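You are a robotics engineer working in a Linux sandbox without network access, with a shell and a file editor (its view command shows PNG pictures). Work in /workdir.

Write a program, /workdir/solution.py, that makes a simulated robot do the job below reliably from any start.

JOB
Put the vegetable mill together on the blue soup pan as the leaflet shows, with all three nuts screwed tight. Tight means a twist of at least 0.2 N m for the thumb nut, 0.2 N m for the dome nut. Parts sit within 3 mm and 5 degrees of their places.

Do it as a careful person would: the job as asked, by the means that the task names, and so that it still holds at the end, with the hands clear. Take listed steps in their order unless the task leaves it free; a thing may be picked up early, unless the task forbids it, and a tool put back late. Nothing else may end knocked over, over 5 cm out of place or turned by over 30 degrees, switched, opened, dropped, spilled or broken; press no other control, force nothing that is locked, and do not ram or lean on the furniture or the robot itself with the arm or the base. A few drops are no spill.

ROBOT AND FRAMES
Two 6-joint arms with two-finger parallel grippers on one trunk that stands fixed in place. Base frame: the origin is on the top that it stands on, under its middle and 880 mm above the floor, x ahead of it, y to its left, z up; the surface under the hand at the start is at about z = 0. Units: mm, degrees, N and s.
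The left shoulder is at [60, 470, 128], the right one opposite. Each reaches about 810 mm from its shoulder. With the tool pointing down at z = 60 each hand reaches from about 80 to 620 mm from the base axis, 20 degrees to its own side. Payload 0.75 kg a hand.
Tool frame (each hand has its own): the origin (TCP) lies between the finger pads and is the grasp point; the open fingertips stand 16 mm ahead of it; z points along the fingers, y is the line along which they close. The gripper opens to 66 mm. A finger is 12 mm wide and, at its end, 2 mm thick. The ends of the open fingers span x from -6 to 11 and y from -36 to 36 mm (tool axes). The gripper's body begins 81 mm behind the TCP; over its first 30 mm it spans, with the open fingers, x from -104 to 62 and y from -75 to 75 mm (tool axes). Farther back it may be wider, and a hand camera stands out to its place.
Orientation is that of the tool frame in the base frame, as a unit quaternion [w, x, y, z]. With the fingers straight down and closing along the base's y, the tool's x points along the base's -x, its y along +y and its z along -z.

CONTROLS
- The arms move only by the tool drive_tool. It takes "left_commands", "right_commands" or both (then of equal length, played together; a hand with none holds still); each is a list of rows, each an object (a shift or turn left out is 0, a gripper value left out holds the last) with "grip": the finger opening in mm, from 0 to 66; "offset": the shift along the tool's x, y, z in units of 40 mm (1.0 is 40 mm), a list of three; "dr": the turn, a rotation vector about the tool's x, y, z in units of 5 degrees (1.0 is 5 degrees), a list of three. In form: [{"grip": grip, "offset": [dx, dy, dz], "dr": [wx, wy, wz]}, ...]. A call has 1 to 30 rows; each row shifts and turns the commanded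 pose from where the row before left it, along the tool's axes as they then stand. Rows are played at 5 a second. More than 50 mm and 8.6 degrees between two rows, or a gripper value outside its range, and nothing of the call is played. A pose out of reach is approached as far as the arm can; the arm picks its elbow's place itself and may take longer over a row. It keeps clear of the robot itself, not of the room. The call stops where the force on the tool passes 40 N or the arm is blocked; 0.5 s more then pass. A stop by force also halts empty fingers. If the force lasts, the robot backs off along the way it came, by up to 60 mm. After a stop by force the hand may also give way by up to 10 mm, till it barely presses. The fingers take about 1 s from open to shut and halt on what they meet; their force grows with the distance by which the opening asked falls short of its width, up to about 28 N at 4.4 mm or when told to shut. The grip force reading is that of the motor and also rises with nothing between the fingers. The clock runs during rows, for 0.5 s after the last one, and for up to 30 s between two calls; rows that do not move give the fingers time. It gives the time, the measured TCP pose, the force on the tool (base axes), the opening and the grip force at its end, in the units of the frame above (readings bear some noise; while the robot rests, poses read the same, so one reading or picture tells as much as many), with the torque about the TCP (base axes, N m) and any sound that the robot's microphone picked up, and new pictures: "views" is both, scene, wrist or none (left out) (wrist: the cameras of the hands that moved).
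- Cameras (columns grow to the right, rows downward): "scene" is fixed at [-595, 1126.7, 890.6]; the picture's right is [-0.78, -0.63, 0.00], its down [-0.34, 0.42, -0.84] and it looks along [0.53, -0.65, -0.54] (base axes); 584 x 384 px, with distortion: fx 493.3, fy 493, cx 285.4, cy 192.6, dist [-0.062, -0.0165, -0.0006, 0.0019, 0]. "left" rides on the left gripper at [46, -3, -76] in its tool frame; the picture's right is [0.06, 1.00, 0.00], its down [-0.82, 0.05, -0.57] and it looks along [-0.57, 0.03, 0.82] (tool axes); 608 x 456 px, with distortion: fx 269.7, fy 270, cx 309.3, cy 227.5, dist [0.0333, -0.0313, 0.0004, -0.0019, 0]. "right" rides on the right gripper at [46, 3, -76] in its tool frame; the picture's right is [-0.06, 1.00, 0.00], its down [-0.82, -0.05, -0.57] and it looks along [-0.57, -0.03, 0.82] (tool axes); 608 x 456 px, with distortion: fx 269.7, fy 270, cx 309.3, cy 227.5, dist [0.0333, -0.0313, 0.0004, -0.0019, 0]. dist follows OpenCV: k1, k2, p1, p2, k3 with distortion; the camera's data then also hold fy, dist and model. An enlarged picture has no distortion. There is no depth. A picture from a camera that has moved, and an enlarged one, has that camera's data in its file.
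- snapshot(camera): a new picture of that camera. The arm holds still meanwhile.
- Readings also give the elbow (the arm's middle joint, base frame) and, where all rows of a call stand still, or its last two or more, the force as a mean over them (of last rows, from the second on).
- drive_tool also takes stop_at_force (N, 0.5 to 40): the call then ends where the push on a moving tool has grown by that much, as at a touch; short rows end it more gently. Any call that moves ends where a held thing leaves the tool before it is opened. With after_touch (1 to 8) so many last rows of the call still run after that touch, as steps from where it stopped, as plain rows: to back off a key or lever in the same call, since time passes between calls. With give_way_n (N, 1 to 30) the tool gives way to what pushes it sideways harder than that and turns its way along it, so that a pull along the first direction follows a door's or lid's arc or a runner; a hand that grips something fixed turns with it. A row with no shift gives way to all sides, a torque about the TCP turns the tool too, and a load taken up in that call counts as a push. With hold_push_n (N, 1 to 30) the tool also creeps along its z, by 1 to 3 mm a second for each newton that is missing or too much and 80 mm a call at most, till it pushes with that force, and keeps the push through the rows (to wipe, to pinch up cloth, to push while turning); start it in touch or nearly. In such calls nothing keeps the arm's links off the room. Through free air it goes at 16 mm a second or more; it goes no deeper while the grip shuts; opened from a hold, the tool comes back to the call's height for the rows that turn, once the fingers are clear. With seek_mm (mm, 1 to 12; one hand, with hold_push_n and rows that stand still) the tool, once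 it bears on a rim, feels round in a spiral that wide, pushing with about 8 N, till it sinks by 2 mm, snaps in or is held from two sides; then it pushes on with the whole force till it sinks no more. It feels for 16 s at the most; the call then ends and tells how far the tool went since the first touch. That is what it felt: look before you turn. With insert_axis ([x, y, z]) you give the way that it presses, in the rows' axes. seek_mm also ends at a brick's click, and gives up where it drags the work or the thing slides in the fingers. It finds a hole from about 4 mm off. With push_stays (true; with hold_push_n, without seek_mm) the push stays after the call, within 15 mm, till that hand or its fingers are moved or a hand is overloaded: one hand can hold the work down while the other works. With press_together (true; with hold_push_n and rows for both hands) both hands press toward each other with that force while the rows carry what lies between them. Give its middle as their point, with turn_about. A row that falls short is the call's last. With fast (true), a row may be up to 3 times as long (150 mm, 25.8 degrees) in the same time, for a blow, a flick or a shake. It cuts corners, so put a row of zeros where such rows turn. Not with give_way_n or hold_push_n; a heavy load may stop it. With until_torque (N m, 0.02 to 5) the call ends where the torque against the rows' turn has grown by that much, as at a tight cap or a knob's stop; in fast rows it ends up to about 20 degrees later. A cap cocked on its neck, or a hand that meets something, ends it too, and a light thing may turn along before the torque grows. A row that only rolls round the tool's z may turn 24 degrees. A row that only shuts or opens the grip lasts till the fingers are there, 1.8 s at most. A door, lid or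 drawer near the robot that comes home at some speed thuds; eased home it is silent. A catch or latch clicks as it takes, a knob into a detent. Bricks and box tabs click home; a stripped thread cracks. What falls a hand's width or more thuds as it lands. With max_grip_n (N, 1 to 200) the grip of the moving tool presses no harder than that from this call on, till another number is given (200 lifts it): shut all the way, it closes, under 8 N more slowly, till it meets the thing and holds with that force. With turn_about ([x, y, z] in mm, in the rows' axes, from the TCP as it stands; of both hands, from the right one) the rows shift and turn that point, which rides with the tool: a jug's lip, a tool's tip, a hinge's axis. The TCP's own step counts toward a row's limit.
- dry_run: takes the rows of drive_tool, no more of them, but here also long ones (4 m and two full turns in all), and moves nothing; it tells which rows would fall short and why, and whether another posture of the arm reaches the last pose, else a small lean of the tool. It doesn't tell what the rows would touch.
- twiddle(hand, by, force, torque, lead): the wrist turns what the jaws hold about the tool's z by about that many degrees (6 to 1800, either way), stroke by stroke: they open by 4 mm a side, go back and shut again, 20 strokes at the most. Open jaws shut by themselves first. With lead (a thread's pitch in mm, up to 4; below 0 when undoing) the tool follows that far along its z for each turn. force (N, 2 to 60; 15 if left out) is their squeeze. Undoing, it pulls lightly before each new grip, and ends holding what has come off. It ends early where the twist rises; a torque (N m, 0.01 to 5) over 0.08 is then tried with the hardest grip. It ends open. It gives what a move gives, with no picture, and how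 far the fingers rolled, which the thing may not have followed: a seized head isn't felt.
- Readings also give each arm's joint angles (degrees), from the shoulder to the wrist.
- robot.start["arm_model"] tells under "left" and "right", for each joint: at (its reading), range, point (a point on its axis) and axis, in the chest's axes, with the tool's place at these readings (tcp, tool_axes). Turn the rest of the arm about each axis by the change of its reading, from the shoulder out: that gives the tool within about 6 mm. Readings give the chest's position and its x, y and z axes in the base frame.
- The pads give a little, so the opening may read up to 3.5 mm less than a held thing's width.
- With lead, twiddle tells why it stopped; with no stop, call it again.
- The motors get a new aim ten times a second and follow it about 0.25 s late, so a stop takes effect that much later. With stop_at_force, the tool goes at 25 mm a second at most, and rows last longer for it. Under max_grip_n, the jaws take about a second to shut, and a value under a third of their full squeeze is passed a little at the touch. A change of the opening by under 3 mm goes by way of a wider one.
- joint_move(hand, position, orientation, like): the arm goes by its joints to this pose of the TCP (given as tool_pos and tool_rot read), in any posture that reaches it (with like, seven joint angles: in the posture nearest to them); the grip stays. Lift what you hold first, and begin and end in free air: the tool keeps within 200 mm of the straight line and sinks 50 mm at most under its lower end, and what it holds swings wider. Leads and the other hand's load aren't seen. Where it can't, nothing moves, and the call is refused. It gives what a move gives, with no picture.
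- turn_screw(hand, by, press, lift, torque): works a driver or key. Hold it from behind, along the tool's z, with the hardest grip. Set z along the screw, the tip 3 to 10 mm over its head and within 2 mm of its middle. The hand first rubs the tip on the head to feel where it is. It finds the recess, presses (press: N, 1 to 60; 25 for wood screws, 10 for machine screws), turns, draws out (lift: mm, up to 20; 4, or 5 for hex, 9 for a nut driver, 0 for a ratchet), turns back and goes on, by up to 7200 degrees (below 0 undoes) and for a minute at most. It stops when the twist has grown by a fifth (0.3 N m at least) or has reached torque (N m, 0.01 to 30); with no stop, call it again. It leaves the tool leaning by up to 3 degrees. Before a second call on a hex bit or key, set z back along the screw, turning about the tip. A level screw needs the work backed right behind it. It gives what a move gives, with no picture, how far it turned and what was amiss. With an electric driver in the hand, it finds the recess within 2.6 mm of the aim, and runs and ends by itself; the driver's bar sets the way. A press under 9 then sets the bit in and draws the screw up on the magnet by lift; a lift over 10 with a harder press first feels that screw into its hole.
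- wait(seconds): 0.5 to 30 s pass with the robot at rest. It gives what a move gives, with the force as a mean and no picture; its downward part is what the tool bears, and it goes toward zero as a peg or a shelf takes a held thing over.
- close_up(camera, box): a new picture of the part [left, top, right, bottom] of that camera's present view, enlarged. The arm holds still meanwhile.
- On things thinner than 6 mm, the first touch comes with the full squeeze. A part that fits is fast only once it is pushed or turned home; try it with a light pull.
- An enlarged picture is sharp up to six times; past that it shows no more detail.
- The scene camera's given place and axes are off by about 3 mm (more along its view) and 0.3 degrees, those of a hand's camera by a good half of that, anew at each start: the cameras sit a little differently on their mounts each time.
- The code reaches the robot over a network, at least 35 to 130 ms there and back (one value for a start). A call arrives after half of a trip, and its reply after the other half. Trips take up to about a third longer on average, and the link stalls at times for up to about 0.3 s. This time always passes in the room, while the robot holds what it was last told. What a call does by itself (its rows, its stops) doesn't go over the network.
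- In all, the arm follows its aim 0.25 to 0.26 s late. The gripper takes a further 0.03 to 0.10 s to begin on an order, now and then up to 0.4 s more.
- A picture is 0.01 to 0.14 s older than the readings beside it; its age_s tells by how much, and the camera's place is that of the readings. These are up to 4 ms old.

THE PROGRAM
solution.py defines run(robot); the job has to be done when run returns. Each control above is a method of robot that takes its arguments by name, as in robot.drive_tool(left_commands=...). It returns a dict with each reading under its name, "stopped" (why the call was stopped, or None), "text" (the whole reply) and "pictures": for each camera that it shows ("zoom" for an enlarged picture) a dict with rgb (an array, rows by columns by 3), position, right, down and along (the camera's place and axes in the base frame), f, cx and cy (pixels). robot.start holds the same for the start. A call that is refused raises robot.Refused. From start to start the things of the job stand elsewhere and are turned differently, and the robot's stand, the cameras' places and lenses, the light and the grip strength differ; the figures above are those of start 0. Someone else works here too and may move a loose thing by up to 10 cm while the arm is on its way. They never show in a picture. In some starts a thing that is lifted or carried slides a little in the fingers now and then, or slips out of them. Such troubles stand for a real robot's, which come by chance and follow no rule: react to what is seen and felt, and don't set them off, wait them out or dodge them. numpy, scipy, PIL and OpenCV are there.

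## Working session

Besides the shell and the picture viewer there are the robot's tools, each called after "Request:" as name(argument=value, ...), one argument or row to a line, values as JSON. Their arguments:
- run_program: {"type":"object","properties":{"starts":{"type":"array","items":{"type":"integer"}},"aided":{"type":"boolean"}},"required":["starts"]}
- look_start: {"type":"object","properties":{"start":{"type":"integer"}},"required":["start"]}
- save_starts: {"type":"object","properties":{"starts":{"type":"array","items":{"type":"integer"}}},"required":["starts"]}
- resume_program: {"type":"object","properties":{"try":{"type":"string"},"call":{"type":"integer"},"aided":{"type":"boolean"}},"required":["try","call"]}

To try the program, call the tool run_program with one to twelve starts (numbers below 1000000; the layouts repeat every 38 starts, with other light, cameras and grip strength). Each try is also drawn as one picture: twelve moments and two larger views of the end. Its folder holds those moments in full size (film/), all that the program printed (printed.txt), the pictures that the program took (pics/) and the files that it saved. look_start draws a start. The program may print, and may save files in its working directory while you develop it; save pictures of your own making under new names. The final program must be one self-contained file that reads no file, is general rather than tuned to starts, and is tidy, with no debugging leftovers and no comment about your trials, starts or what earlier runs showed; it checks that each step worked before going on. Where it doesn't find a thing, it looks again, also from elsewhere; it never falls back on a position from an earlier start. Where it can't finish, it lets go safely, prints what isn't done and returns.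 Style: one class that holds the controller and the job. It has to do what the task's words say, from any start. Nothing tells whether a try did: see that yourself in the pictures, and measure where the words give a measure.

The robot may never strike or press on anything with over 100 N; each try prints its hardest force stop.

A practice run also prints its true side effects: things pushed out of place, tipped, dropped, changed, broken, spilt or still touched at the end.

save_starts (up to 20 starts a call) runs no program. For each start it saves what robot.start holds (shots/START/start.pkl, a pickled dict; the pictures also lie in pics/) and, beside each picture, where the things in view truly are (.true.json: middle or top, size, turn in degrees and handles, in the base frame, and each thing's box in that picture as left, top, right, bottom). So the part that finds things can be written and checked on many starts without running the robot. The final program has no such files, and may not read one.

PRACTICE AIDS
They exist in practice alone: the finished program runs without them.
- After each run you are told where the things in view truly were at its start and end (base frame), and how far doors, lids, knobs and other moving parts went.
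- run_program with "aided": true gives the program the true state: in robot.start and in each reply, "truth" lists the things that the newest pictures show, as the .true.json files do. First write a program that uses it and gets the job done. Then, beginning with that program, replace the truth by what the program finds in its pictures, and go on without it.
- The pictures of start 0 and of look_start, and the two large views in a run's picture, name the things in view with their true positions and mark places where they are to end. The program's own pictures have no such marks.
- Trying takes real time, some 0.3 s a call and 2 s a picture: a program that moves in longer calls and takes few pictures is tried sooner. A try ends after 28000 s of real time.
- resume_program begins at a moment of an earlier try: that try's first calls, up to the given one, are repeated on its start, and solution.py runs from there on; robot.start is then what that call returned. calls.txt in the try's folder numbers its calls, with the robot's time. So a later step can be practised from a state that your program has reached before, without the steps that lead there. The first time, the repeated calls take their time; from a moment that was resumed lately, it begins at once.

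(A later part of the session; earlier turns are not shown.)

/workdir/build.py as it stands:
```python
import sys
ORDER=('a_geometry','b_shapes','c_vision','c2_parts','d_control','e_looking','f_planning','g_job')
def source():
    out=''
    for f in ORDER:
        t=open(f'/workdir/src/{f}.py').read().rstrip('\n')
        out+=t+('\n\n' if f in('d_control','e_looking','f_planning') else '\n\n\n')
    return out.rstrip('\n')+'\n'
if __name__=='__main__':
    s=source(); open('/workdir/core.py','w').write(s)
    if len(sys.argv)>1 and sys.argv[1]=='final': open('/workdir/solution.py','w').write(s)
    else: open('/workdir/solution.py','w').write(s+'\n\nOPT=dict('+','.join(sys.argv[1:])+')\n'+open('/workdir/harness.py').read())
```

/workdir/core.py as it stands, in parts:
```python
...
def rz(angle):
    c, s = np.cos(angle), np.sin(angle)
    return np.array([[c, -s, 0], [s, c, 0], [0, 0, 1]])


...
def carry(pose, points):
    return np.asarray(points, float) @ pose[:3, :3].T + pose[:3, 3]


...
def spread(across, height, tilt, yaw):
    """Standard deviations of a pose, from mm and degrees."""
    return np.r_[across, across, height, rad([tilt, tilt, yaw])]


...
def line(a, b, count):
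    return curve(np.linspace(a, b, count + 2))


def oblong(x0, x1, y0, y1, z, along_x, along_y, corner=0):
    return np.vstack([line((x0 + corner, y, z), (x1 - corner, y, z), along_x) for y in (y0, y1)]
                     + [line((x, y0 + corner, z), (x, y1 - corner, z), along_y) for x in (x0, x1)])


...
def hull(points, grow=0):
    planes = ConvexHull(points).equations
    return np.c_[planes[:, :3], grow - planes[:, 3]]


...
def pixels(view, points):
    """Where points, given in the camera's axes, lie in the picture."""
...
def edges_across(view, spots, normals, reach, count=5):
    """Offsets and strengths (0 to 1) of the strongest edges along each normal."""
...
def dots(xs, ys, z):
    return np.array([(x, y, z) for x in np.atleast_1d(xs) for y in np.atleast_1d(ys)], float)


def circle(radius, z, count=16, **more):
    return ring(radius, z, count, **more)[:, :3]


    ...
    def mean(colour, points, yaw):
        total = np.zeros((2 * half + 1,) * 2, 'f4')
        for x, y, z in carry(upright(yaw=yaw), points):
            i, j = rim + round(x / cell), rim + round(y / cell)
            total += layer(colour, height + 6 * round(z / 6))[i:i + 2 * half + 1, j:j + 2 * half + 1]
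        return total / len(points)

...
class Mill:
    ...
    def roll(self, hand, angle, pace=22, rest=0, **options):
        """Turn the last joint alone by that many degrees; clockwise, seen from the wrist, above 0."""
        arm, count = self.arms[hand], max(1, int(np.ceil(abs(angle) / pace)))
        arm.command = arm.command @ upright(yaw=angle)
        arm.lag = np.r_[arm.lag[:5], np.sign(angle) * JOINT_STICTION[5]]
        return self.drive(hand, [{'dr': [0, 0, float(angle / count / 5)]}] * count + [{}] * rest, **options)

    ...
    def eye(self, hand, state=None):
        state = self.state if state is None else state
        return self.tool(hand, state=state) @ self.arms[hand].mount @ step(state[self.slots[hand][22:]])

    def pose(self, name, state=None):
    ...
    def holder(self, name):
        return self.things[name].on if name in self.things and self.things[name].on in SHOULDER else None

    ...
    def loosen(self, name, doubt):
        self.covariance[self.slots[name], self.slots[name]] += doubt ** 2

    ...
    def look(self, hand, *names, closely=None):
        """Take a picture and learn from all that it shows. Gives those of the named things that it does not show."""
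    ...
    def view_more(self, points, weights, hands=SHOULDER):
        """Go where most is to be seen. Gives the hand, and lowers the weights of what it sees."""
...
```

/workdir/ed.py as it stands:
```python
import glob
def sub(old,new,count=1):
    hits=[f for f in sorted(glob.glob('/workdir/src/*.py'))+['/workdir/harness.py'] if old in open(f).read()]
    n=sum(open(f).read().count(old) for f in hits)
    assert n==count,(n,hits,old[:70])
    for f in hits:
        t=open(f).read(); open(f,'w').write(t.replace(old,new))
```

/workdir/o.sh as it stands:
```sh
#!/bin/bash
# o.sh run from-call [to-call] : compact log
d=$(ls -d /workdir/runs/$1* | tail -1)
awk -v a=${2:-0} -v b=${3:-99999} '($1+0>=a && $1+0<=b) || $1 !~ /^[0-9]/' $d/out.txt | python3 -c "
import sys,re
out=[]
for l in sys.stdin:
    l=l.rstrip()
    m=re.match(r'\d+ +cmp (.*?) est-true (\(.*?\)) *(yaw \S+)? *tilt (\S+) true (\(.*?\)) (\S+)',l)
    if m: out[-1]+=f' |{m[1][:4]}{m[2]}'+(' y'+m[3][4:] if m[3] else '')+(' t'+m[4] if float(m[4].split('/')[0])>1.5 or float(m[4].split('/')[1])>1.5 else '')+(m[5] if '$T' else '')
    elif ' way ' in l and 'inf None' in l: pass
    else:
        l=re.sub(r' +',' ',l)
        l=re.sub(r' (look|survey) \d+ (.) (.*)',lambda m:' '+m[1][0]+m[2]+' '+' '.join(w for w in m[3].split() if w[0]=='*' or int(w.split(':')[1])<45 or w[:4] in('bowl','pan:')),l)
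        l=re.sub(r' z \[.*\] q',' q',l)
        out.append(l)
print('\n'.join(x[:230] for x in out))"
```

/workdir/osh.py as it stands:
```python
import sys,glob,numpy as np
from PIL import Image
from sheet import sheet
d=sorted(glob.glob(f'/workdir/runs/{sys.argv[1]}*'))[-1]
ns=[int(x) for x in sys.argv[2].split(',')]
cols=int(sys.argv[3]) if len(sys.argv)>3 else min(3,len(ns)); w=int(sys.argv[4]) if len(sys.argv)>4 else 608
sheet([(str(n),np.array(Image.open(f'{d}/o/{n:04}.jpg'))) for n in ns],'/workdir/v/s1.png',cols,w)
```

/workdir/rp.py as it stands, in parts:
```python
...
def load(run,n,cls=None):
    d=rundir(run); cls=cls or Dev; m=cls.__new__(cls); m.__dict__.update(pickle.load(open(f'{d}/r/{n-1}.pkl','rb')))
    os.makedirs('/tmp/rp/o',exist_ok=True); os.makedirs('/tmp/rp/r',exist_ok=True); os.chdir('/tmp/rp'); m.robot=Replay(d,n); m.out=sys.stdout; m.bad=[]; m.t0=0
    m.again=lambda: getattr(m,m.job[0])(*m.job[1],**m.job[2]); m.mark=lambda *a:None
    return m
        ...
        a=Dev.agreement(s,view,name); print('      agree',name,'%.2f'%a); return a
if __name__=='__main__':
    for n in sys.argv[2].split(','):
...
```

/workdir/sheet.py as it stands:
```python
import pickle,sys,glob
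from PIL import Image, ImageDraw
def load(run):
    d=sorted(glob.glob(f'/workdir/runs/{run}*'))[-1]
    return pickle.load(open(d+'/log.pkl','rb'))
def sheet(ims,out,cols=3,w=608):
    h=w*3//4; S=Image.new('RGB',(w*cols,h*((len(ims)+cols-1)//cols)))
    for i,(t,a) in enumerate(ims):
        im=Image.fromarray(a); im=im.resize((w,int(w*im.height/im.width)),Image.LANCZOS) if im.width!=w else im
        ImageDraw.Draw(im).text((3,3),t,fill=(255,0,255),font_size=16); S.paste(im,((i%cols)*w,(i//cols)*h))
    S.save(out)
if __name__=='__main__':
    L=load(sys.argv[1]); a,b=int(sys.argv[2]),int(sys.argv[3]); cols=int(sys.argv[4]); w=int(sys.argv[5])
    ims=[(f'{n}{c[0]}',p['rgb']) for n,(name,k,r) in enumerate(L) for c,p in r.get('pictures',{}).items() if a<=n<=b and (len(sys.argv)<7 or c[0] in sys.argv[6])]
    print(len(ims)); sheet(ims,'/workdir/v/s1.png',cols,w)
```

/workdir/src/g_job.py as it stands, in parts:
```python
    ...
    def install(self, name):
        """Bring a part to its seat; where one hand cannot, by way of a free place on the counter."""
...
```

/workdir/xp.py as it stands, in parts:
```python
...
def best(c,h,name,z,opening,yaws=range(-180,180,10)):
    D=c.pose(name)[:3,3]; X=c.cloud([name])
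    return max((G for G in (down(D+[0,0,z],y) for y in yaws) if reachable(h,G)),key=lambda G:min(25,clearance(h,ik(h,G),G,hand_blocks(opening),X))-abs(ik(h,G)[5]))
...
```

Request:
run_program(
  starts=[0],
  aided=true,
)

```text
start 0: the program ran to its end; ended at 905 s after 712 calls; force stops 0; side effects: mill crank is still touched; picture: runs/032_start0/film.png
truly, at the start (base frame, mm): enamel soup pan middle [360.0, 220.0, 43.0], turned -90.0 degrees; mill bowl middle [313.0, 549.0, 47.0], turned -154.0 degrees; sieve disc middle [288.0, 20.0, 18.0], turned 90.0 degrees; mill paddle middle [432.0, 20.0, 62.0], turned 90.0 degrees; mill spring middle [475.0, -138.0, 29.0], turned 90.0 degrees; cross bar middle [360.0, -83.0, 25.0], turned 0.0 degrees; mill crank middle [88.0, -71.0, 25.0], turned -55.0 degrees; thumb nut middle [428.0, -138.0, 17.0], turned 90.0 degrees; thumb nut middle [380.0, -138.0, 17.0], turned 90.0 degrees; dome nut middle [242.0, -132.0, 19.0], turned -36.0 degrees; mill parts board middle [360.0, -38.0, 13.0], turned -90.0 degrees; switch middle [552.0, -232.0, 22.0], turned to -7.0 degrees (shut -7.0, open 7.0); vegetable mill leaflet middle [322.0, -421.0, 133.0], turned -96.0 degrees; lid middle [669.0, -220.0, 120.0], turned to -0.0 degrees (shut 0.0, open 88.0); switch middle [614.0, 242.0, 20.0], turned to -7.0 degrees (shut -7.0, open 7.0); reamer middle [670.0, 40.0, 171.0], turned to 0.0 degrees (shut 0.0, open 90.0)
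truly, at the end (base frame, mm): enamel soup pan middle [360.0, 220.0, 43.0], turned -90.0 degrees; mill bowl middle [403.0, 218.0, 120.0], turned 86.0 degrees; sieve disc middle [359.0, 222.0, 85.0], turned 110.0 degrees; mill paddle middle [360.0, 223.0, 131.0], turned -141.0 degrees; mill spring middle [359.0, 223.0, 126.0], turned -28.0 degrees; cross bar middle [360.0, 222.0, 151.0], turned 86.0 degrees; mill crank middle [332.0, 206.0, 193.0], turned -149.0 degrees; thumb nut middle [351.0, 114.0, 163.0], turned -74.0 degrees; thumb nut middle [367.0, 329.0, 163.0], turned -60.0 degrees; dome nut middle [242.0, -132.0, 19.0], turned -36.0 degrees; vegetable mill leaflet middle [322.0, -421.0, 133.0], turned -96.0 degrees; mill parts board middle [360.0, -38.0, 13.0], turned -90.0 degrees; switch middle [614.0, 242.0, 20.0], turned to -7.0 degrees (shut -7.0, open 7.0); raclette pan middle [644.0, 314.0, 47.0], turned -90.0 degrees; reamer middle [670.0, 40.0, 171.0], turned to 0.0 degrees (shut 0.0, open 90.0); citrus press middle [641.0, 40.0, 108.0], turned -90.0 degrees
truly, parts that move: switch turns from -7 (shut) to 7 (open) degrees: -7 at the start, -7 to -7 on the way, -7 at the end; lid turns from 0 (shut) to 88 (open) degrees: -0 at the start, -0 to -0 on the way, -0 at the end; switch turns from -7 (shut) to 7 (open) degrees: -7 at the start, -7 to -7 on the way, -7 at the end; reamer turns from 0 (shut) to 90 (open) degrees: 0 at the start, 0 to 0 on the way, 0 at the end; switch turns from -7 (shut) to 7 (open) degrees: -7 at the start, -7 to -7 on the way, -7 at the end; arm turns from 80 (shut) to 0 (open) degrees: 79.9 at the start, 79.9 to 79.9 on the way, 79.9 at the end; lever turns from 0 (shut) to 85 (open) degrees: 0.1 at the start, 0.1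 to 0.1 on the way, 0.1 at the end; sandwich press switch turns from -7 (shut) to 7 (open) degrees: -7 at the start, -7 to -7 on the way, -7 at the end
Setback: the paddle does not go home.
Setback: the bar is not where it was.
Setback: the crank does not go home.
Setback: the crank does not go home.
```

```bash
cd /workdir && ./o.sh 032 41 400
```

```text
41 route l (336 68 320) q (-62 20 48 15 98 143) 0.0s
43 sl pan:76 leaf:19
43 STEP bring_pan_near try 0 clock 67 cpu 18
43 STEP install bowl try 0 clock 67 cpu 19
43 way bowl 0.1 left (37 -78 53) lean 30 (364 218 73)
44 route l (250 575 96) q (58 -21 144 -32 67 25) 0.0s
47 ll *bowl:72 |bowl(5.3 -4.7 -0.4) y-1
49 ll *bowl:76 |bowl(5.4 -4.7 -0.4) y-1
51 ll *bowl:77 |bowl(5.5 -4.6 -0.4) y-1
56 settle 4 (-0.1 1.3 1.6 0.4 -0.2 -0.0)
57 closed bowl 2.4
59 ll *bowl:78 |bowl(5.7 -4.0 0.1) y-1
59 INHAND bowl (2.7 1.6 -2.3 -0.1 -0.1 -2.2)
59 route l (444 253 212) q (-20 30 55 -23 116 38) 0.0s
61 ll *pan:79 *bowl:65 disc:0 |bowl(7.1 -1.7 5.4) y1 t1.6/2 |pan(4.9 -3.7 0.2) y-1
62 settle 1 (-1.6 -0.1 0.7 0.2 -0.4 -0.2)
63 ll *bowl:65 *pan:87 |bowl(6.7 -2.8 1.3) y-0 |pan(4.9 -3.7 0.3) y-1
65 settle 2 (1.2 0.2 -0.5 0.1 -0.1 0.0)
66 ll *bowl:69 *pan:78 |bowl(5.8 -3.5 0.5) y-0 |pan(4.9 -3.8 0.3) y-1
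70 settle 4 (1.0 -0.7 -0.1 0.1 -0.3 0.3)
79 SINK (0.4 -0.2 0.8 -0.1 -0.0 -0.2) 14.0/-0 12.6/0 10.6/0 8.5/-0 5.9/-2 4.6/-0 2.8/-1 1.0/0
80 ll *bowl:69 |bowl(6.3 -4.4 0.6) y-0
84 ll *bowl:68 |bowl(6.2 -3.1 0.2) y0
84 seated bowl True (0.3 -1.6 -0.0 0.0 0.0 -0.1)
84 STEP install disc try 0 clock 120 cpu 21
84 way disc 0.0 left (0 0 21) lean 0 (366 218 76)
85 route l (292 18 82) q (-63 33 70 1 78 12) 0.2s
87 ll *disc:82 |disc(3.5 -2.4 1.8)
89 ll *disc:77 |disc(3.4 -2.2 1.5)
91 ll *disc:77 |disc(3.4 -2.0 1.5)
96 settle 4 (0.4 0.2 -0.7 0.1 0.2 0.2)
97 closed disc 19.7
99 ll *disc:80 |disc(3.0 -1.6 2.3)
99 INHAND disc (0.7 -1.3 0.6 0.0 -0.1 -0.0)
99 route l (364 219 177) q (-40 7 91 1 83 7) 0.0s
101 ll *disc:81 *bowl:85 |disc(5.3 -2.8 0.8) |bowl(5.8 -2.7 0.2) y-0
102 settle 1 (-2.7 0.1 4.8 -0.3 -0.5 0.0)
103 ll *disc:81 *bowl:91 |disc(5.4 -2.6 1.3) |bowl(5.7 -2.7 0.2) y-0
104 settle 1 (-1.1 -1.2 0.4 -0.1 0.2 -0.3)
105 ll *disc:82 *bowl:93 |disc(4.8 -3.4 1.0) |bowl(5.8 -2.6 0.3) y-0
109 settle 4 (0.0 -0.3 -0.2 -0.0 0.0 0.1)
116 SINK (0.7 -1.0 0.4 0.0 -0.1 0.4) 10.6/4 8.7/3 5.8/3 3.3/3 0.5/4 0.4/17
117 ll *disc:76 bowl:56 |disc(3.8 -2.8 2.7)
121 ll bowl:62 *disc:71 |disc(4.1 -3.3 0.1)
121 seated disc True (-0.3 1.5 -0.0 0.1 0.3 0.2)
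121 STEP install paddle try 0 clock 160 cpu 24
121 way paddle 1.1 left (2 -0 71) lean 15 (366 218 81)
122 route l (435 33 132) q (-46 39 51 -9 80 47) 0.1s
124 ll *padd:75 |padd(2.8 -3.4 -0.1) y-1
126 ll *padd:70 |padd(2.8 -3.4 -0.2) y-1
128 ll *padd:74 |padd(2.8 -3.4 -0.2) y-1
133 settle 4 (-0.2 -0.6 -0.1 0.2 -0.1 -0.0)
134 closed paddle 10.0
136 ll *padd:72 |padd(1.6 -3.3 -1.3) y-1
136 INHAND paddle (0.1 -0.0 -2.5 0.1 0.0 0.3)
136 route l (366 216 239) q (-48 7 80 16 94 -90) 0.4s
139 ll *padd:70 *bowl:74 |padd(4.0 -4.8 2.4) y-2 t2.5/3 |bowl(6.9 -3.7 0.2) y-1
140 settle 1 (-0.9 2.8 -1.3 -0.0 0.5 0.4)
141 ll *padd:70 *bowl:69 |padd(3.8 -2.3 0.6) y-1 |bowl(5.5 -2.5 0.1) y-1
143 settle 2 (-0.1 0.1 -1.4 -0.0 -0.0 -0.2)
144 ll *padd:72 *bowl:78 |padd(3.9 -2.2 -0.5) y-1 |bowl(4.3 -1.3 -0.2) y-1
148 settle 4 (-0.8 -0.5 -0.6 -0.1 0.2 0.1)
151 SINK (0.9 -0.3 13.8 -0.1 -0.3 -0.0) 14.4/2 13.9/2
152 ll *padd:74 bowl:76 disc:38 |padd(3.6 -2.5 -0.4) y-1
152 TROUBLE the paddle does not go home @ ['install', 'place']
153 STEP install paddle try 1 clock 195 cpu 27
153 seated paddle False (0.7 -1.3 31.7 -0.3 -0.2 0.2)
153 way paddle 0.2 left (2 -0 76) lean 17 (364 220 81)
153 route l (363 219 241) q (-49 5 83 18 92 -85) 0.0s
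155 ll *padd:69 *bowl:79 |padd(3.6 -1.4 -0.2) y-1 |bowl(4.6 -1.7 -0.0) y-1
156 settle 1 (1.9 0.0 4.0 -0.3 -0.3 0.1)
157 ll *padd:71 *bowl:68 |padd(3.3 -1.8 -0.4) y-1 |bowl(3.8 -0.9 -0.3) y-1
158 settle 1 (0.4 1.6 -0.4 -0.2 0.1 0.0)
159 ll *padd:70 *bowl:78 |padd(2.6 -0.6 -0.9) y-1 |bowl(3.2 -0.5 -0.6) y-1
163 settle 4 (-0.3 -0.6 -0.6 -0.2 -0.0 0.0)
172 SINK (0.7 0.2 0.3 0.3 -0.2 -0.0) 13.8/2 12.2/3 10.7/2 7.6/2 4.7/2 2.1/1 0.4/4 0.4/3
173 ll *padd:71 bowl:74 |padd(3.1 -1.3 -0.4) y-1
177 ll bowl:70 *padd:74 |padd(2.7 -1.8 -0.6) y-1
177 seated paddle True (-0.3 -0.6 -0.3 -0.2 0.2 -4.0)
177 STEP install spring try 0 clock 215 cpu 29
177 way spring 1.7 right (-3 3 39) lean 30 (120 60 0)
177 way spring 0.0 left (0 0 37) lean 0 (363 221 105)
177 way spring 1.7 right (-3 3 39) lean 30 (120 90 0)
178 route l (180 400 326) q (-33 -38 103 1 115 -32) 0.0s
179 route r (456 -121 91) q (53 40 61 -32 86 -81) 0.2s
182 lr *spri:79 |spri(2.5 -3.2 -0.0)
184 lr *spri:79 |spri(2.4 -3.5 -0.1)
186 lr *spri:71 |spri(2.6 -3.5 -0.1)
188 settle 1 (0.2 -0.3 -0.5 0.0 0.1 -0.1)
189 closed spring 17.9
191 lr *spri:78 |spri(3.3 -3.5 -1.6)
191 INHAND spring (-0.4 0.8 -0.9 -0.4 -0.6 0.4)
191 route r (123 59 74) q (73 39 65 29 80 79) 0.6s
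194 lr *spri:73 |spri(2.9 1.6 -0.2)
196 settle 2 (0.6 -0.1 0.4 -0.3 0.2 -0.4)
197 lr *spri:78 |spri(3.0 2.3 -1.6)
201 settle 4 (0.1 -0.1 -0.4 -0.1 -0.0 -0.0)
205 SINK (-0.8 -0.7 -1.1 -0.1 0.1 0.1) 3.9/3 1.4/-0 0.3/3 -1.1/4
206 lr *spri:69 |spri(2.0 2.8 -1.8)
210 lr *spri:79 boar:41 |spri(2.1 2.8 -0.1)
210 way spring 0.0 left (0 0 37) lean 0 (363 224 105)
211 route r (180 -400 326) q (30 -38 103 -2 115 27) 0.0s
212 route l (118 59 87) q (-83 17 95 1 70 -7) 0.0s
214 ll *spri:76 |spri(2.1 2.7 -0.1)
216 ll *spri:76 |spri(2.1 2.6 -0.1)
218 ll *spri:74 |spri(2.1 2.6 -0.2)
221 settle 2 (-0.3 -0.2 -0.6 0.1 -0.1 0.0)
222 closed spring 17.3
224 ll *spri:71 |spri(2.9 1.6 0.7) t1.0/2
224 INHAND spring (-0.5 0.3 0.6 1.3 0.4 -0.1)
224 route l (364 224 245) q (-39 7 77 0 98 7) 0.0s
226 ll bowl:69 *padd:74 *spri:66 |spri(5.7 0.8 -1.5) t1.6/1 |padd(3.4 1.3 -0.2) y-1
227 settle 1 (0.6 0.0 2.5 0.0 -0.1 0.1)
229 ll bowl:74 *padd:75 *spri:63
229 ll *spri:65 *padd:87 |spri(5.4 1.1 -1.0) |padd(3.4 1.2 -0.3) y-1
231 settle 2 (-0.5 -0.2 0.0 -0.2 0.1 -0.1)
263 SINK (0.5 -1.3 -0.5 -0.1 -0.1 0.0) 17.7/4 14.7/4 11.4/2 8.7/3 6.1/3 2.6/4 -0.4/8 -0.5/5 -0.5/6
264 ll bowl:76 *spri:67 |spri(5.2 0.4 -1.3)
268 ll bowl:71 *spri:78 |spri(5.0 -0.4 -2.0)
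268 seated spring True (-0.1 0.9 -1.8 -0.6 0.1 0.6)
268 STEP install bar try 0 clock 316 cpu 36
268 way bar 8.4 left (-4 0 20) lean 30 (365 222 148)
268 way bar 2.1 right (0 0 18) lean 0 (120 60 0)
268 way bar 0.0 left (0 0 18) lean 0 (365 222 148)
268 way bar 2.2 right (2 0 19) lean 15 (120 60 0)
269 route l (180 400 326) q (-34 -37 103 2 115 -33) 0.0s
270 route r (363 -82 89) q (52 30 73 -2 79 50) 0.1s
272 lr *bar:65 |bar(2.3 -0.2 0.8) y-0
274 lr *bar:72 |bar(2.2 -0.4 0.8) y-0
276 lr *bar:67 |bar(2.2 -0.3 0.7) y-0
281 settle 4 (0.2 1.0 -1.6 0.2 -0.1 -0.2)
282 closed bar 25.0
284 lr *bar:76 |bar(2.5 -0.7 1.4) y-0
284 INHAND bar (-0.1 -0.1 1.8 -0.5 -0.1 0.0)
284 route r (120 60 50) q (84 41 62 -1 79 -39) 0.2s
287 lr *bar:84 |bar(1.6 3.0 2.9) y-0
289 settle 2 (-0.2 0.1 -0.5 -0.3 -0.1 0.0)
290 lr *bar:79 |bar(2.1 3.7 3.5) y-1
294 settle 4 (1.5 -0.9 -2.7 -0.4 0.1 0.1)
297 SINK (-0.8 -0.1 3.6 -0.1 -0.3 -0.0) 4.0/-2 3.9/1
298 lr *bar:76 |bar(1.8 3.0 3.2) y-0
302 lr *bar:84 |bar(1.8 3.0 1.9) y-0
302 way bar 0.0 left (0 0 18) lean 0 (365 221 148)
303 route r (180 -400 326) q (30 -38 104 -2 115 27) 0.0s
304 route l (120 59 69) q (-82 18 97 2 67 -22) 0.0s
306 ll nut2:0 *bar:84 |bar(0.9 2.5 1.1) y-0 t2.2/0
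308 ll *bar:29 |bar(25.8 -78.5 1.1) y-1 t2.2/0
308 TROUBLE the bar is not where it was @ ['install', 'pick', 'pick', 'reach', 'expect']
310 STEP install bar try 1 clock 370 cpu 39
311 route l (169 121 288) q (-72 6 72 -1 107 -40) 0.0s
313 sl pan:67 bowl:58
314 route l (99 16 268) q (-81 24 50 -10 108 -88) 0.0s
316 sl pan:73 bowl:54 *bar:124 |bar(2.7 2.9 1.4) y-1 t3.6/0
316 way bar 0.4 left (0 0 18) lean 0 (365 222 148)
317 route l (100 142 69) q (-82 4 118 -3 59 -19) 0.0s
319 ll *bar:81 nut2:0 |bar(2.5 3.2 0.9) y-1 t3.6/0
321 ll *bar:84 |bar(2.4 3.3 0.7) y-1 t3.7/0
323 ll *bar:86 |bar(2.4 3.3 0.6) y-1 t3.4/0
324 settle 0 (-0.1 -0.3 0.8 -0.1 0.2 -0.3)
325 closed bar 25.2
327 ll *bar:83 |bar(2.9 4.2 1.1) y-1 t2.3/0
327 INHAND bar (-0.1 -0.1 0.9 -1.2 0.2 0.2)
327 route l (366 222 226) q (-39 7 81 1 93 44) 0.1s
329 ll *bowl:69 *bar:82 |bar(6.1 -0.0 1.2) y-0 t0.8/2 |bowl(5.4 0.2 0.4) y-1
330 settle 1 (-0.5 -0.3 -0.3 0.2 0.4 0.3)
332 ll *bowl:67 leaf:0 *bar:82
332 ll *bar:90 *bowl:68 |bar(6.7 -0.3 1.4) y-1 |bowl(6.4 0.2 0.9) y-1
336 settle 4 (0.2 -0.1 -0.3 0.2 0.0 0.0)
352 SINK (-0.4 -0.5 -0.1 0.0 -0.1 -0.0) 19.3/6 15.6/4 11.1/2 8.8/3 7.5/3 5.9/4 3.3/3 0.0/4 -0.2/7
353 ll bowl:65 leaf:39 *bar:82 |bar(6.4 0.1 0.5) y-1
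357 ll bowl:67 leaf:0 *bar:81 |bar(5.8 1.7 1.2) y-1
357 seated bar True (1.5 -0.3 -0.2 0.0 -0.0 -0.2)
357 STEP fasten nut 1 try 0 clock 419 cpu 44
357 way nut 1 3.2 right (-1 2 23) lean 15 (120 60 0)
357 way nut 1 0.0 left (0 0 22) lean 0 (363 114 157)
357 way nut 1 3.2 right (-1 2 23) lean 15 (150 0 0)
358 route l (180 400 326) q (-34 -37 103 1 116 -34) 0.0s
359 route r (426 -125 81) q (49 39 59 -14 91 -58) 0.2s
361 lr *nut1:78 |nut (1.4 -1.8 0.4)
363 lr *nut1:76 |nut (1.6 -1.1 0.5)
365 lr *nut1:71 |nut (1.7 -0.6 0.5)
370 settle 4 (0.5 -0.7 0.1 -0.3 0.0 -0.0)
371 closed nut 1 24.7
373 lr *nut1:83 |nut (3.0 0.5 1.2)
373 INHAND nut 1 (-0.4 1.3 -1.7 0.4 -0.1 -0.4)
373 route r (121 60 59) q (78 39 65 14 77 86) 0.1s
375 lr *nut1:82 |nut (2.3 2.2 1.1)
377 settle 2 (-0.3 -0.8 -1.0 -0.3 0.1 -0.0)
378 lr *nut1:82 |nut (1.7 2.5 1.2)
379 settle 1 (-0.0 0.7 0.5 0.1 -0.4 -0.1)
384 SINK (0.0 0.5 1.4 0.2 0.1 -0.3) 3.3/2 4.0/-1 2.5/-1 1.4/14
385 lr *nut1:86 boar:0 |nut (2.7 2.5 1.1)
389 lr *nut1:90 |nut (2.4 2.7 -0.0)
389 way nut 1 0.0 left (0 0 22) lean 0 (363 115 157)
390 route r (180 -400 326) q (30 -38 104 -2 114 27) 0.0s
391 route l (120 60 71) q (-82 18 97 1 67 -6) 0.0s
393 ll *nut1:90 |nut (2.9 2.7 0.2)
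395 ll *nut1:90 |nut (2.9 2.7 0.3)
397 ll *nut1:88 |nut (2.9 2.7 0.3)
400 settle 2 (-0.1 0.4 0.1 0.1 0.0 -0.0)
 bowl (0.5 1.4 0.9 0.1 -0.0 -4.4)
 disc (-0.0 0.3 -0.1 0.0 0.4 -3.2)
 paddle (-0.2 -0.1 -0.4 0.8 0.0 7.4)
 spring (-0.4 -0.2 0.4 -0.2 0.1 0.6)
 bar (0.8 -0.1 -0.7 -0.8 -0.0 -0.1)
 nut 1 (0.2 -0.1 -0.5 0.8 0.1 4.0)
 nut 2 (-0.1 -0.1 -0.5 -0.1 -0.1 4.3)
```

```bash
cd /workdir && ./o.sh 032 401 | grep -v "^ " | grep -v " way \| route " | awk '/STEP fasten nut 2/{s=1} /STEP install crank/{s=0} !s || /roll|SINK|TEXT/'
```

```text
401 closed nut 1 25.8
403 ll *nut1:92 |nut (3.3 2.9 1.1)
403 INHAND nut 1 (-0.5 -0.4 -0.8 -0.1 -0.0 -0.1)
405 ll *bowl:72 *nut1:89 leaf:35 |nut (4.8 0.8 0.7) |bowl(5.3 1.8 1.2) y-1
406 settle 1 (-0.1 0.1 -2.7 0.4 0.0 -0.3)
408 ll *bowl:76 *nut1:88 leaf:19
408 ll *nut1:82 *bowl:81 |nut (4.8 0.8 1.0) |bowl(5.1 1.8 1.2) y-1
412 settle 4 (1.1 -0.1 1.9 -0.3 0.0 -0.1)
416 SINK (-0.6 -0.6 -2.1 0.2 0.2 -0.3) 3.8/14 2.4/4 0.8/0 -2.1/1
417 ll bowl:73 *nut1:87 leaf:15 |nut (4.2 1.0 0.4)
421 ll bowl:72 leaf:0 *nut1:85 |nut (4.1 1.0 0.3)
421 seated nut 1 True (0.1 0.6 4.8 0.1 -0.5 -0.1)
425 ll bowl:64 pan:70 *nut1:84 |nut (3.8 1.7 1.5)
427 ll bowl:59 pan:75 *nut1:89 |nut (3.8 1.8 1.4)
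429 ll bowl:58 pan:75 *nut1:88 |nut (3.8 1.8 1.4)
434 settle 4 (1.2 -0.4 0.3 0.0 -0.2 -0.2)
435 closed nut 1 24.0
436 roll 320 q 159 twist 0.01
439 ll *bowl:56 pan:78 *nut1:90 |nut (3.5 1.5 1.4) |bowl(3.9 1.7 1.3) y0
439 seated nut 1 True (0.1 0.0 4.8 0.4 -0.6 -5.0)
443 settle 4 (-0.5 -0.6 -1.6 0.0 0.2 -0.0)
444 closed nut 1 24.1
445 roll 320 q 160 twist 0.03
448 ll *bowl:59 pan:77 *nut1:88 |nut (3.6 1.6 1.3) |bowl(4.2 1.7 1.3) y-0
448 seated nut 1 True (0.1 -0.1 3.8 -0.4 -0.6 6.5)
452 settle 4 (1.3 0.2 2.1 0.0 -0.1 0.1)
453 closed nut 1 24.7
454 roll 320 q 159 twist 0.05
457 ll *bowl:58 pan:60 *nut1:91 |nut (3.5 2.4 1.4) |bowl(4.3 2.4 1.3) y-0
457 seated nut 1 True (-0.0 -0.1 2.9 -0.7 -0.4 6.2)
459 settle 2 (0.5 0.4 -0.3 0.3 0.2 0.2)
460 closed nut 1 24.7
461 roll 320 q 160 twist 0.06
464 ll *bowl:56 pan:77 *nut1:87 |nut (3.1 2.0 1.6) |bowl(3.7 2.0 1.3) y0
464 seated nut 1 True (-0.1 -0.1 2.0 -0.7 0.3 3.8)
466 settle 2 (-0.8 -0.0 -0.6 -0.1 -0.1 0.1)
467 closed nut 1 24.8
468 roll 320 q 160 twist 0.07
471 ll *bowl:54 pan:58 *nut1:87 |nut (3.3 2.2 0.5) |bowl(4.5 2.1 1.3) y-0
471 seated nut 1 True (-0.2 0.0 0.9 -0.3 0.7 6.7)
475 settle 4 (-0.4 0.1 -1.1 0.2 -0.0 0.1)
476 closed nut 1 24.7
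477 roll 320 q 159 twist -0.02
480 ll *bowl:54 pan:78 *nut1:90 |nut (3.6 1.7 0.6) |bowl(4.0 1.8 1.3) y-0
480 seated nut 1 True (-0.1 0.2 0.1 0.4 0.8 4.8)
484 settle 4 (-0.5 0.5 -3.8 0.4 0.2 0.3)
485 closed nut 1 25.0
486 TEXT left joints allow a turn about the tool's z of: [60.0, -280.0] | stopped in row 25 (left hand): the torque grew by the amount asked; the commanded pose is now the measured one
486 roll 321 stop q 112 twist -0.12
487 roll 4 q 115 twist 0.15
488 roll 4 q 119 twist 0.18
489 roll 4 q 123 twist 0.18
490 roll 4 q 127 twist 0.30
491 roll 4 q 131 twist 0.29
492 roll 4 q 135 twist 0.37
493 roll 2 q 136 twist 0.38
494 roll -3 q 136 twist -0.17
496 ll *bowl:64 *nut1:76 pan:82 |nut (3.5 2.4 1.1) |bowl(4.0 1.6 1.3) y0
496 seated nut 1 True (0.2 -0.1 -0.5 0.8 0.1 4.0)
525 SINK (1.5 0.4 0.9 0.3 0.2 0.0) 5.4/2 2.1/3 0.7/5 0.9/7
556 SINK (-0.4 -0.1 -1.4 0.3 0.1 0.1) 3.8/4 2.3/3 0.9/3 -1.4/6
576 roll 320 q 160 twist 0.05
585 roll 320 q 159 twist 0.05
593 roll 320 q 159 twist 0.03
601 roll 321 q 159 twist 0.02
607 roll 321 q 160 twist 0.06
614 roll 320 q 160 twist 0.03
621 TEXT left joints allow a turn about the tool's z of: [90.0, -250.0] | stopped in row 23 (left hand): the torque grew by the amount asked; the commanded pose is now the measured one
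621 roll 321 stop q 85 twist -0.13
622 roll 4 q 87 twist 0.17
623 roll 4 q 91 twist 0.19
624 roll 4 q 94 twist 0.28
625 roll 4 q 98 twist 0.27
626 roll 4 q 102 twist 0.38
627 roll 2 q 104 twist 0.35
628 roll -3 q 104 twist -0.25
633 STEP install crank try 0 clock 836 cpu 65
636 ll *cran:68 |cran(1.7 2.2 0.7) y-1
638 ll *cran:71 |cran(1.7 2.3 0.7) y-1
640 ll *cran:71 |cran(1.7 2.3 0.7) y-1
645 settle 4 (0.2 -0.8 1.3 -0.3 0.1 -0.1)
646 closed crank 19.7
648 ll *cran:75 |cran(2.4 3.4 2.6) y-1
648 INHAND crank (-0.3 -0.2 -0.1 0.4 1.4 1.1)
650 ll bowl:83 *cran:74 *padd:73 nut2:0 |cran(4.1 1.6 1.2) y-0 |padd(3.9 2.0 0.5) y-10
651 settle 1 (-0.1 0.4 1.2 -0.1 -0.6 -0.2)
653 ll bowl:84 *cran:74 *padd:77
653 ll *cran:87 *padd:76 |cran(4.2 1.9 1.6) y-0 |padd(3.8 1.9 0.5) y-10
657 settle 4 (-0.3 -0.5 1.3 -0.2 -0.1 0.0)
667 SINK (0.3 0.2 9.5 -0.1 -0.2 0.0) 26.1/3 23.5/-5 19.3/1 18.1/2 15.2/2 12.9/4 10.3/2 9.8/5 9.6/10
668 ll bowl:82 *cran:73 |cran(3.8 1.3 1.9) y0
668 TROUBLE the crank does not go home @ ['install', 'place']
669 STEP install crank try 1 clock 873 cpu 67
669 seated crank False (-0.8 -0.8 37.3 -0.2 -0.2 -0.2)
671 ll bowl:82 *cran:71 *padd:80 |cran(4.2 2.1 1.4) y0 |padd(4.2 1.9 0.5) y-10
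674 settle 3 (-0.8 0.1 0.2 0.1 -0.0 -0.1)
676 ll bowl:84 *cran:76 *padd:80
676 ll *cran:85 *padd:75 |cran(3.5 1.5 1.5) y0 |padd(4.1 1.9 0.5) y-9
680 settle 4 (0.0 -1.3 0.5 -0.2 -0.2 -0.4)
689 SINK (-1.3 0.0 9.6 0.4 0.3 -0.0) 22.3/3 19.3/3 15.9/2 13.3/2 11.3/2 9.8/9 10.0/6 9.5/7
690 ll bowl:81 *cran:73 |cran(3.8 2.6 1.7) y0
690 TROUBLE the crank does not go home @ ['install', 'place']
691 STEP install crank try 2 clock 890 cpu 68
691 seated crank False (1.5 -2.3 36.4 -1.7 0.8 0.1)
693 ll bowl:87 *cran:73 *padd:78 |cran(3.6 1.2 1.1) y-0 |padd(4.1 1.5 0.5) y-9
696 settle 3 (0.9 -0.8 1.0 0.2 0.0 -0.2)
698 ll bowl:82 *cran:72 *padd:84
698 ll *cran:84 *padd:78 |cran(3.9 1.9 1.7) y-0 |padd(4.1 1.2 0.5) y-9
702 settle 4 (0.6 -1.4 0.3 0.1 -0.3 -0.0)
711 SINK (-0.2 -0.7 9.5 0.3 -0.3 -0.5) 22.5/2 17.6/2 16.9/3 14.9/2 12.4/-0 11.0/3 10.0/7 9.6/11
712 ll bowl:82 *cran:73 |cran(3.8 1.6 1.7) y-0
712 TROUBLE the crank does not go home @ ['install', 'place']
712 END clock 905 cpu 69
```

```bash
cd /workdir && python3 osh.py 032 650,652,653,177,357,439; grep -n "padd" runs/032_start0/out.txt | grep -o "^[0-9]*:[0-9]* \|padd:[0-9]*\|yaw -\?[0-9]*" | tr '\n' ' ' | sed 's/[0-9]*:\([0-9]* \) /\n\1/g' | awk '$1>170' | tr '\n' ';' | cut -c1-1500
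```

```text
173 padd:71 ;173 yaw -1 ;177 padd:74 ;177 yaw -1 ;177 ;226 padd:74 ;226 yaw -1 ;229 padd:75 ;229 padd:87 ;229 yaw -1 ;264 padd:75 ;268 padd:80 ;316 padd:66 ;329 padd:74 ;332 padd:73 ;353 padd:51 ;357 padd:59 ;425 padd:53 ;427 padd:58 ;429 padd:59 ;439 padd:57 ;448 padd:62 ;457 padd:61 ;464 padd:61 ;471 padd:54 ;480 padd:67 ;496 padd:83 ;547 padd:89 ;557 padd:94 ;561 padd:84 ;565 padd:61 ;579 padd:0 ;650 padd:73 ;650 yaw -10 ;653 padd:77 ;653 padd:76 ;653 yaw -10 ;668 padd:79 ;671 padd:80 ;671 yaw -10 ;676 padd:80 ;676 padd:75 ;676 yaw -9 ;690 padd:81 ;693 padd:78 ;693 yaw -9 ;698 padd:84 ;698 padd:78 ;698 yaw -9 ;712 padd:81 ;
```

View /workdir/v/s1.png

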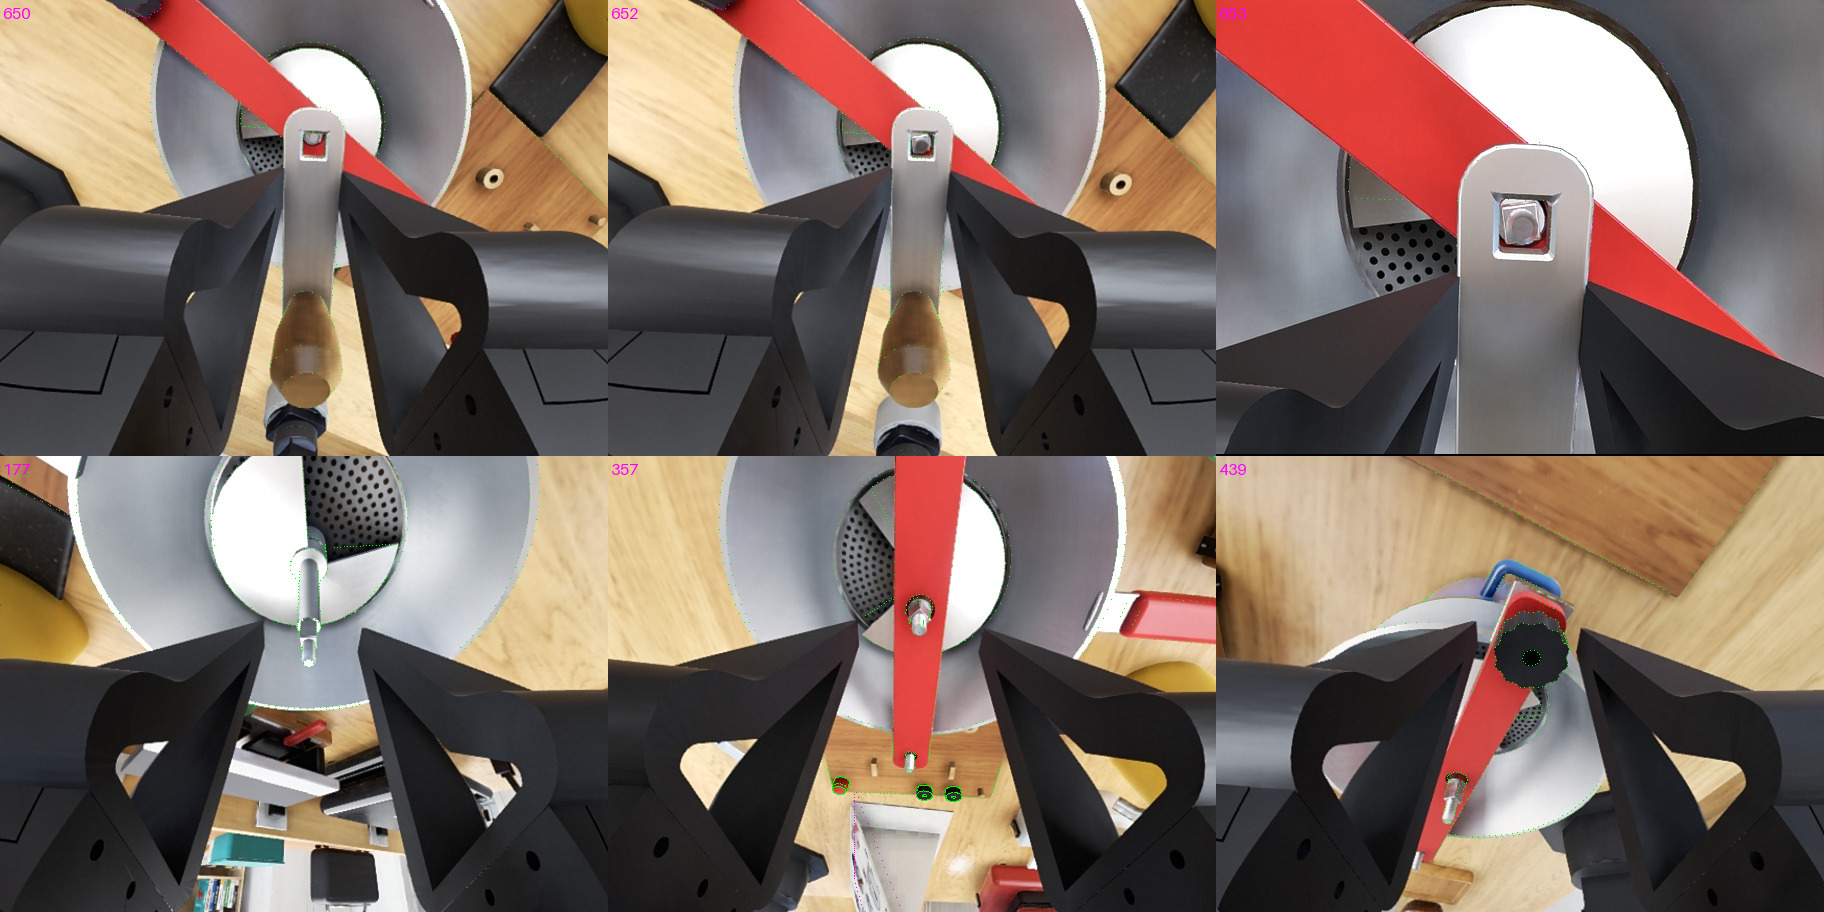

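```bash
cd /workdir && python3 - <<'E'
import numpy as np
from PIL import Image
from sheet import sheet
def crop(run,n,box): return (str(n),np.array(Image.open(f'runs/{run}/o/{n:04}.jpg').crop(box).resize((608,456),Image.BICUBIC)))
sheet([crop('032_start0',124,(170,0,474,228)),crop('032_start0',136,(150,0,454,228)),crop('032_start0',177,(190,0,430,180)),crop('032_start0',226,(170,20,450,230)),crop('032_start0',268,(170,0,450,210)),crop('031_start12',152,(150,0,454,228))],'v/s1.png',3,608)
E
```

```text
(no output)
```

View /workdir/v/s1.png

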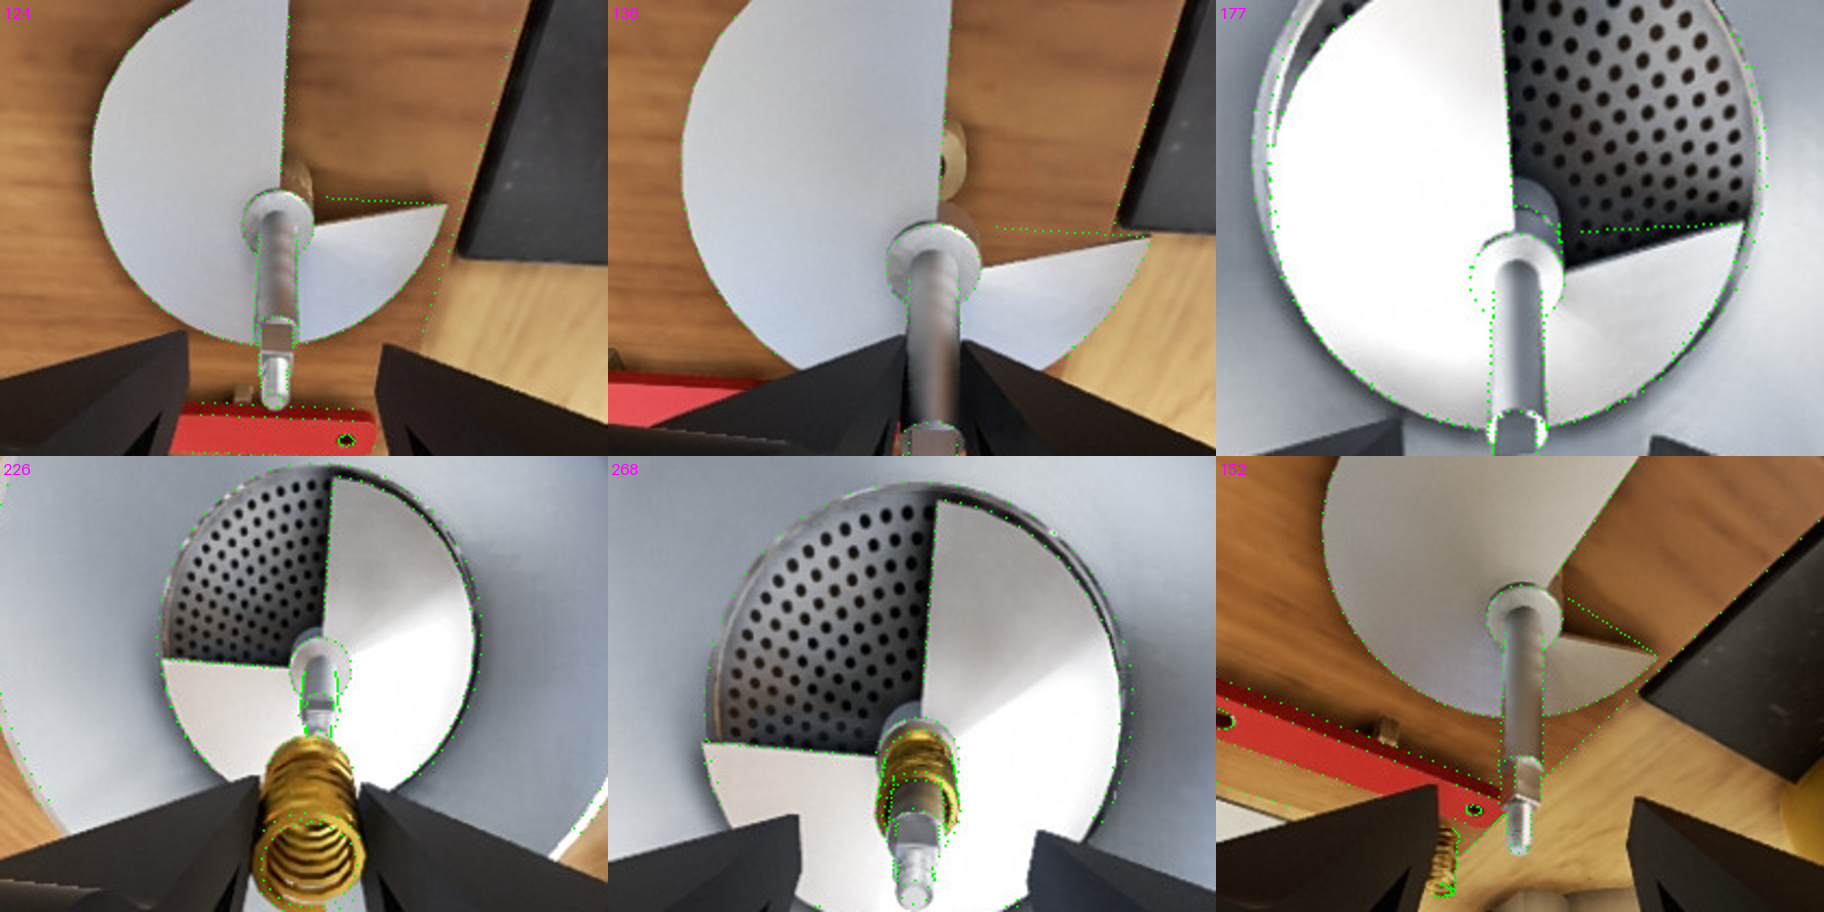

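```bash
cd /workdir && cat > t_edge.py <<'E'
from rp import *
class Q(Dev):
    def say(s,*a): pass
    def flush(s,*a): pass
def score(m,v,name,E):
    P=inv(m.eye(v.hand))@m.pose(name); u=pixels(v,carry(P,E[:,:3])); t=pixels(v,carry(P,E[:,:3]+.05*E[:,3:]))-u; n=t[:,::-1]*[1,-1]; n/=norm(n,axis=1,keepdims=True)
    o,s=edges_across(v,u,n,4); return (s*np.exp(-(o/.8)**2/2)).max(1).mean()
if __name__=='__main__':
    V=[]
    for run,n in [('032',124),('032',126),('032',136),('032',177),('031_start12',152),('031_start12',154),('031_start12',160)]:
        m=load(run,n,Q); m.again(); V.append((m,m.arms[m.job[1][0]].view))
    for z0 in (2.6,3.1,3.6,4.1):
        print(z0,[(zi,round(float(np.mean([score(m,v,'paddle',line((0,-14,z0+(zi-z0)*42/45),(0,-56,z0),20)) for m,v in V])),2)) for zi in (18,19,20,21,22,23,24)])
E
python3 t_edge.py
```

```text
2.6 [(18, 0.38), (19, 0.39), (20, 0.49), (21, 0.65), (22, 0.72), (23, 0.64), (24, 0.65)]
3.1 [(18, 0.42), (19, 0.44), (20, 0.53), (21, 0.68), (22, 0.69), (23, 0.64), (24, 0.65)]
3.6 [(18, 0.45), (19, 0.47), (20, 0.56), (21, 0.68), (22, 0.67), (23, 0.68), (24, 0.63)]
4.1 [(18, 0.46), (19, 0.49), (20, 0.58), (21, 0.67), (22, 0.66), (23, 0.65), (24, 0.54)]
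```

```bash
cd /workdir && python3 - <<'E'
from ed import sub
sub("""         line((0, -14, 3.6), (0, -56, 3.6), 20), line((14, 0, 24.4), (56, 0, 24.4), 20)]""",
"""         line((0, -12, 22), (0, -56, 3.2), 36), line((12, 0, 24.2), (56, 0, 24.4), 36), oblong(-3.7, 3.7, -3.7, 3.7, 89, 5, 5)]""")
sub("""        + [hull([rz(rad(-90 - angle)) @ (radius, 0, 2 + .077 * angle) for radius in (12, 55)
                 for angle in range(first, first + 46, 15)]) for first in range(0, 270, 45)],""",
"""        + [hull([rz(rad(-90 - angle)) @ point for angle in range(first, first + 46, 15)
                 for point in ((12, 0, 20), (55, 0, 2 + .077 * angle))]) for first in range(0, 270, 45)],""")
sub("""        for _ in range(8):
            if arm.twist > .15:
                self.roll(hand, -3)
""","")
sub("""until the twist stands this high; then let the wrist ease back.""","""until the twist stands this high.""")
sub("""'paddle': (.3, .1, .7, 2)}""","""'paddle': (.3, .1, .7, 4)}""")
sub("""    def centre_bowl(self):
""","""    def fit_crank(self):
        \"\"\"The paddle turns freely, so see first how its square stands.\"\"\"
        if 'crank' not in self.done and not self.holder('crank'):
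            self.loosen('paddle', spread(.3, .1, .7, 20))
            self.inspect('paddle', dots(range(20, 56, 5), 0, 26), dots(0, range(-55, -19, 5), 18))
        self.install('crank')

    def centre_bowl(self):
""")
sub("""            points = carry(self.pose('pan'), np.r_[circle(86, 6, 40), circle(88, 45, 40), circle(115, 69, 4, span=(-8, 8)),
                                                   circle(115, 69, 4, span=(172, 188))])
            weights = np.ones(len(points))
            for _ in range(3):
                self.look(self.view_more(points, weights), 'bowl', 'pan', closely=carry(self.pose('pan'), (0, 0, 85)))
""","""            self.inspect('pan', circle(86, 6, 40), circle(88, 45, 40), dots((-115, 115), range(-15, 16, 10), 69), views=3)
""")
sub("""('put the crank in place', self.install, 'crank')""","""('put the crank in place', self.fit_crank)""")
sub("""    def need(self, *names):""","""    def inspect(self, name, *places, views=2):
        \"\"\"Look at a thing and at the bowl from wherever these places on the thing show best.\"\"\"
        points = carry(self.pose(name), np.vstack(places))
        weights = np.ones(len(points))
        for _ in range(views):
            self.look(self.view_more(points, weights), 'bowl', name, closely=carry(self.pose('bowl'), (0, 0, 20)))

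    def need(self, *names):""")
E
ls runs/032_start0/ck; python3 build.py bad=3 "ck='runs/032_start0/ck/633.pkl'"
```

```text
0.pkl
121.pkl
153.pkl
177.pkl
268.pkl
310.pkl
357.pkl
43.pkl
499.pkl
633.pkl
669.pkl
691.pkl
84.pkl
```

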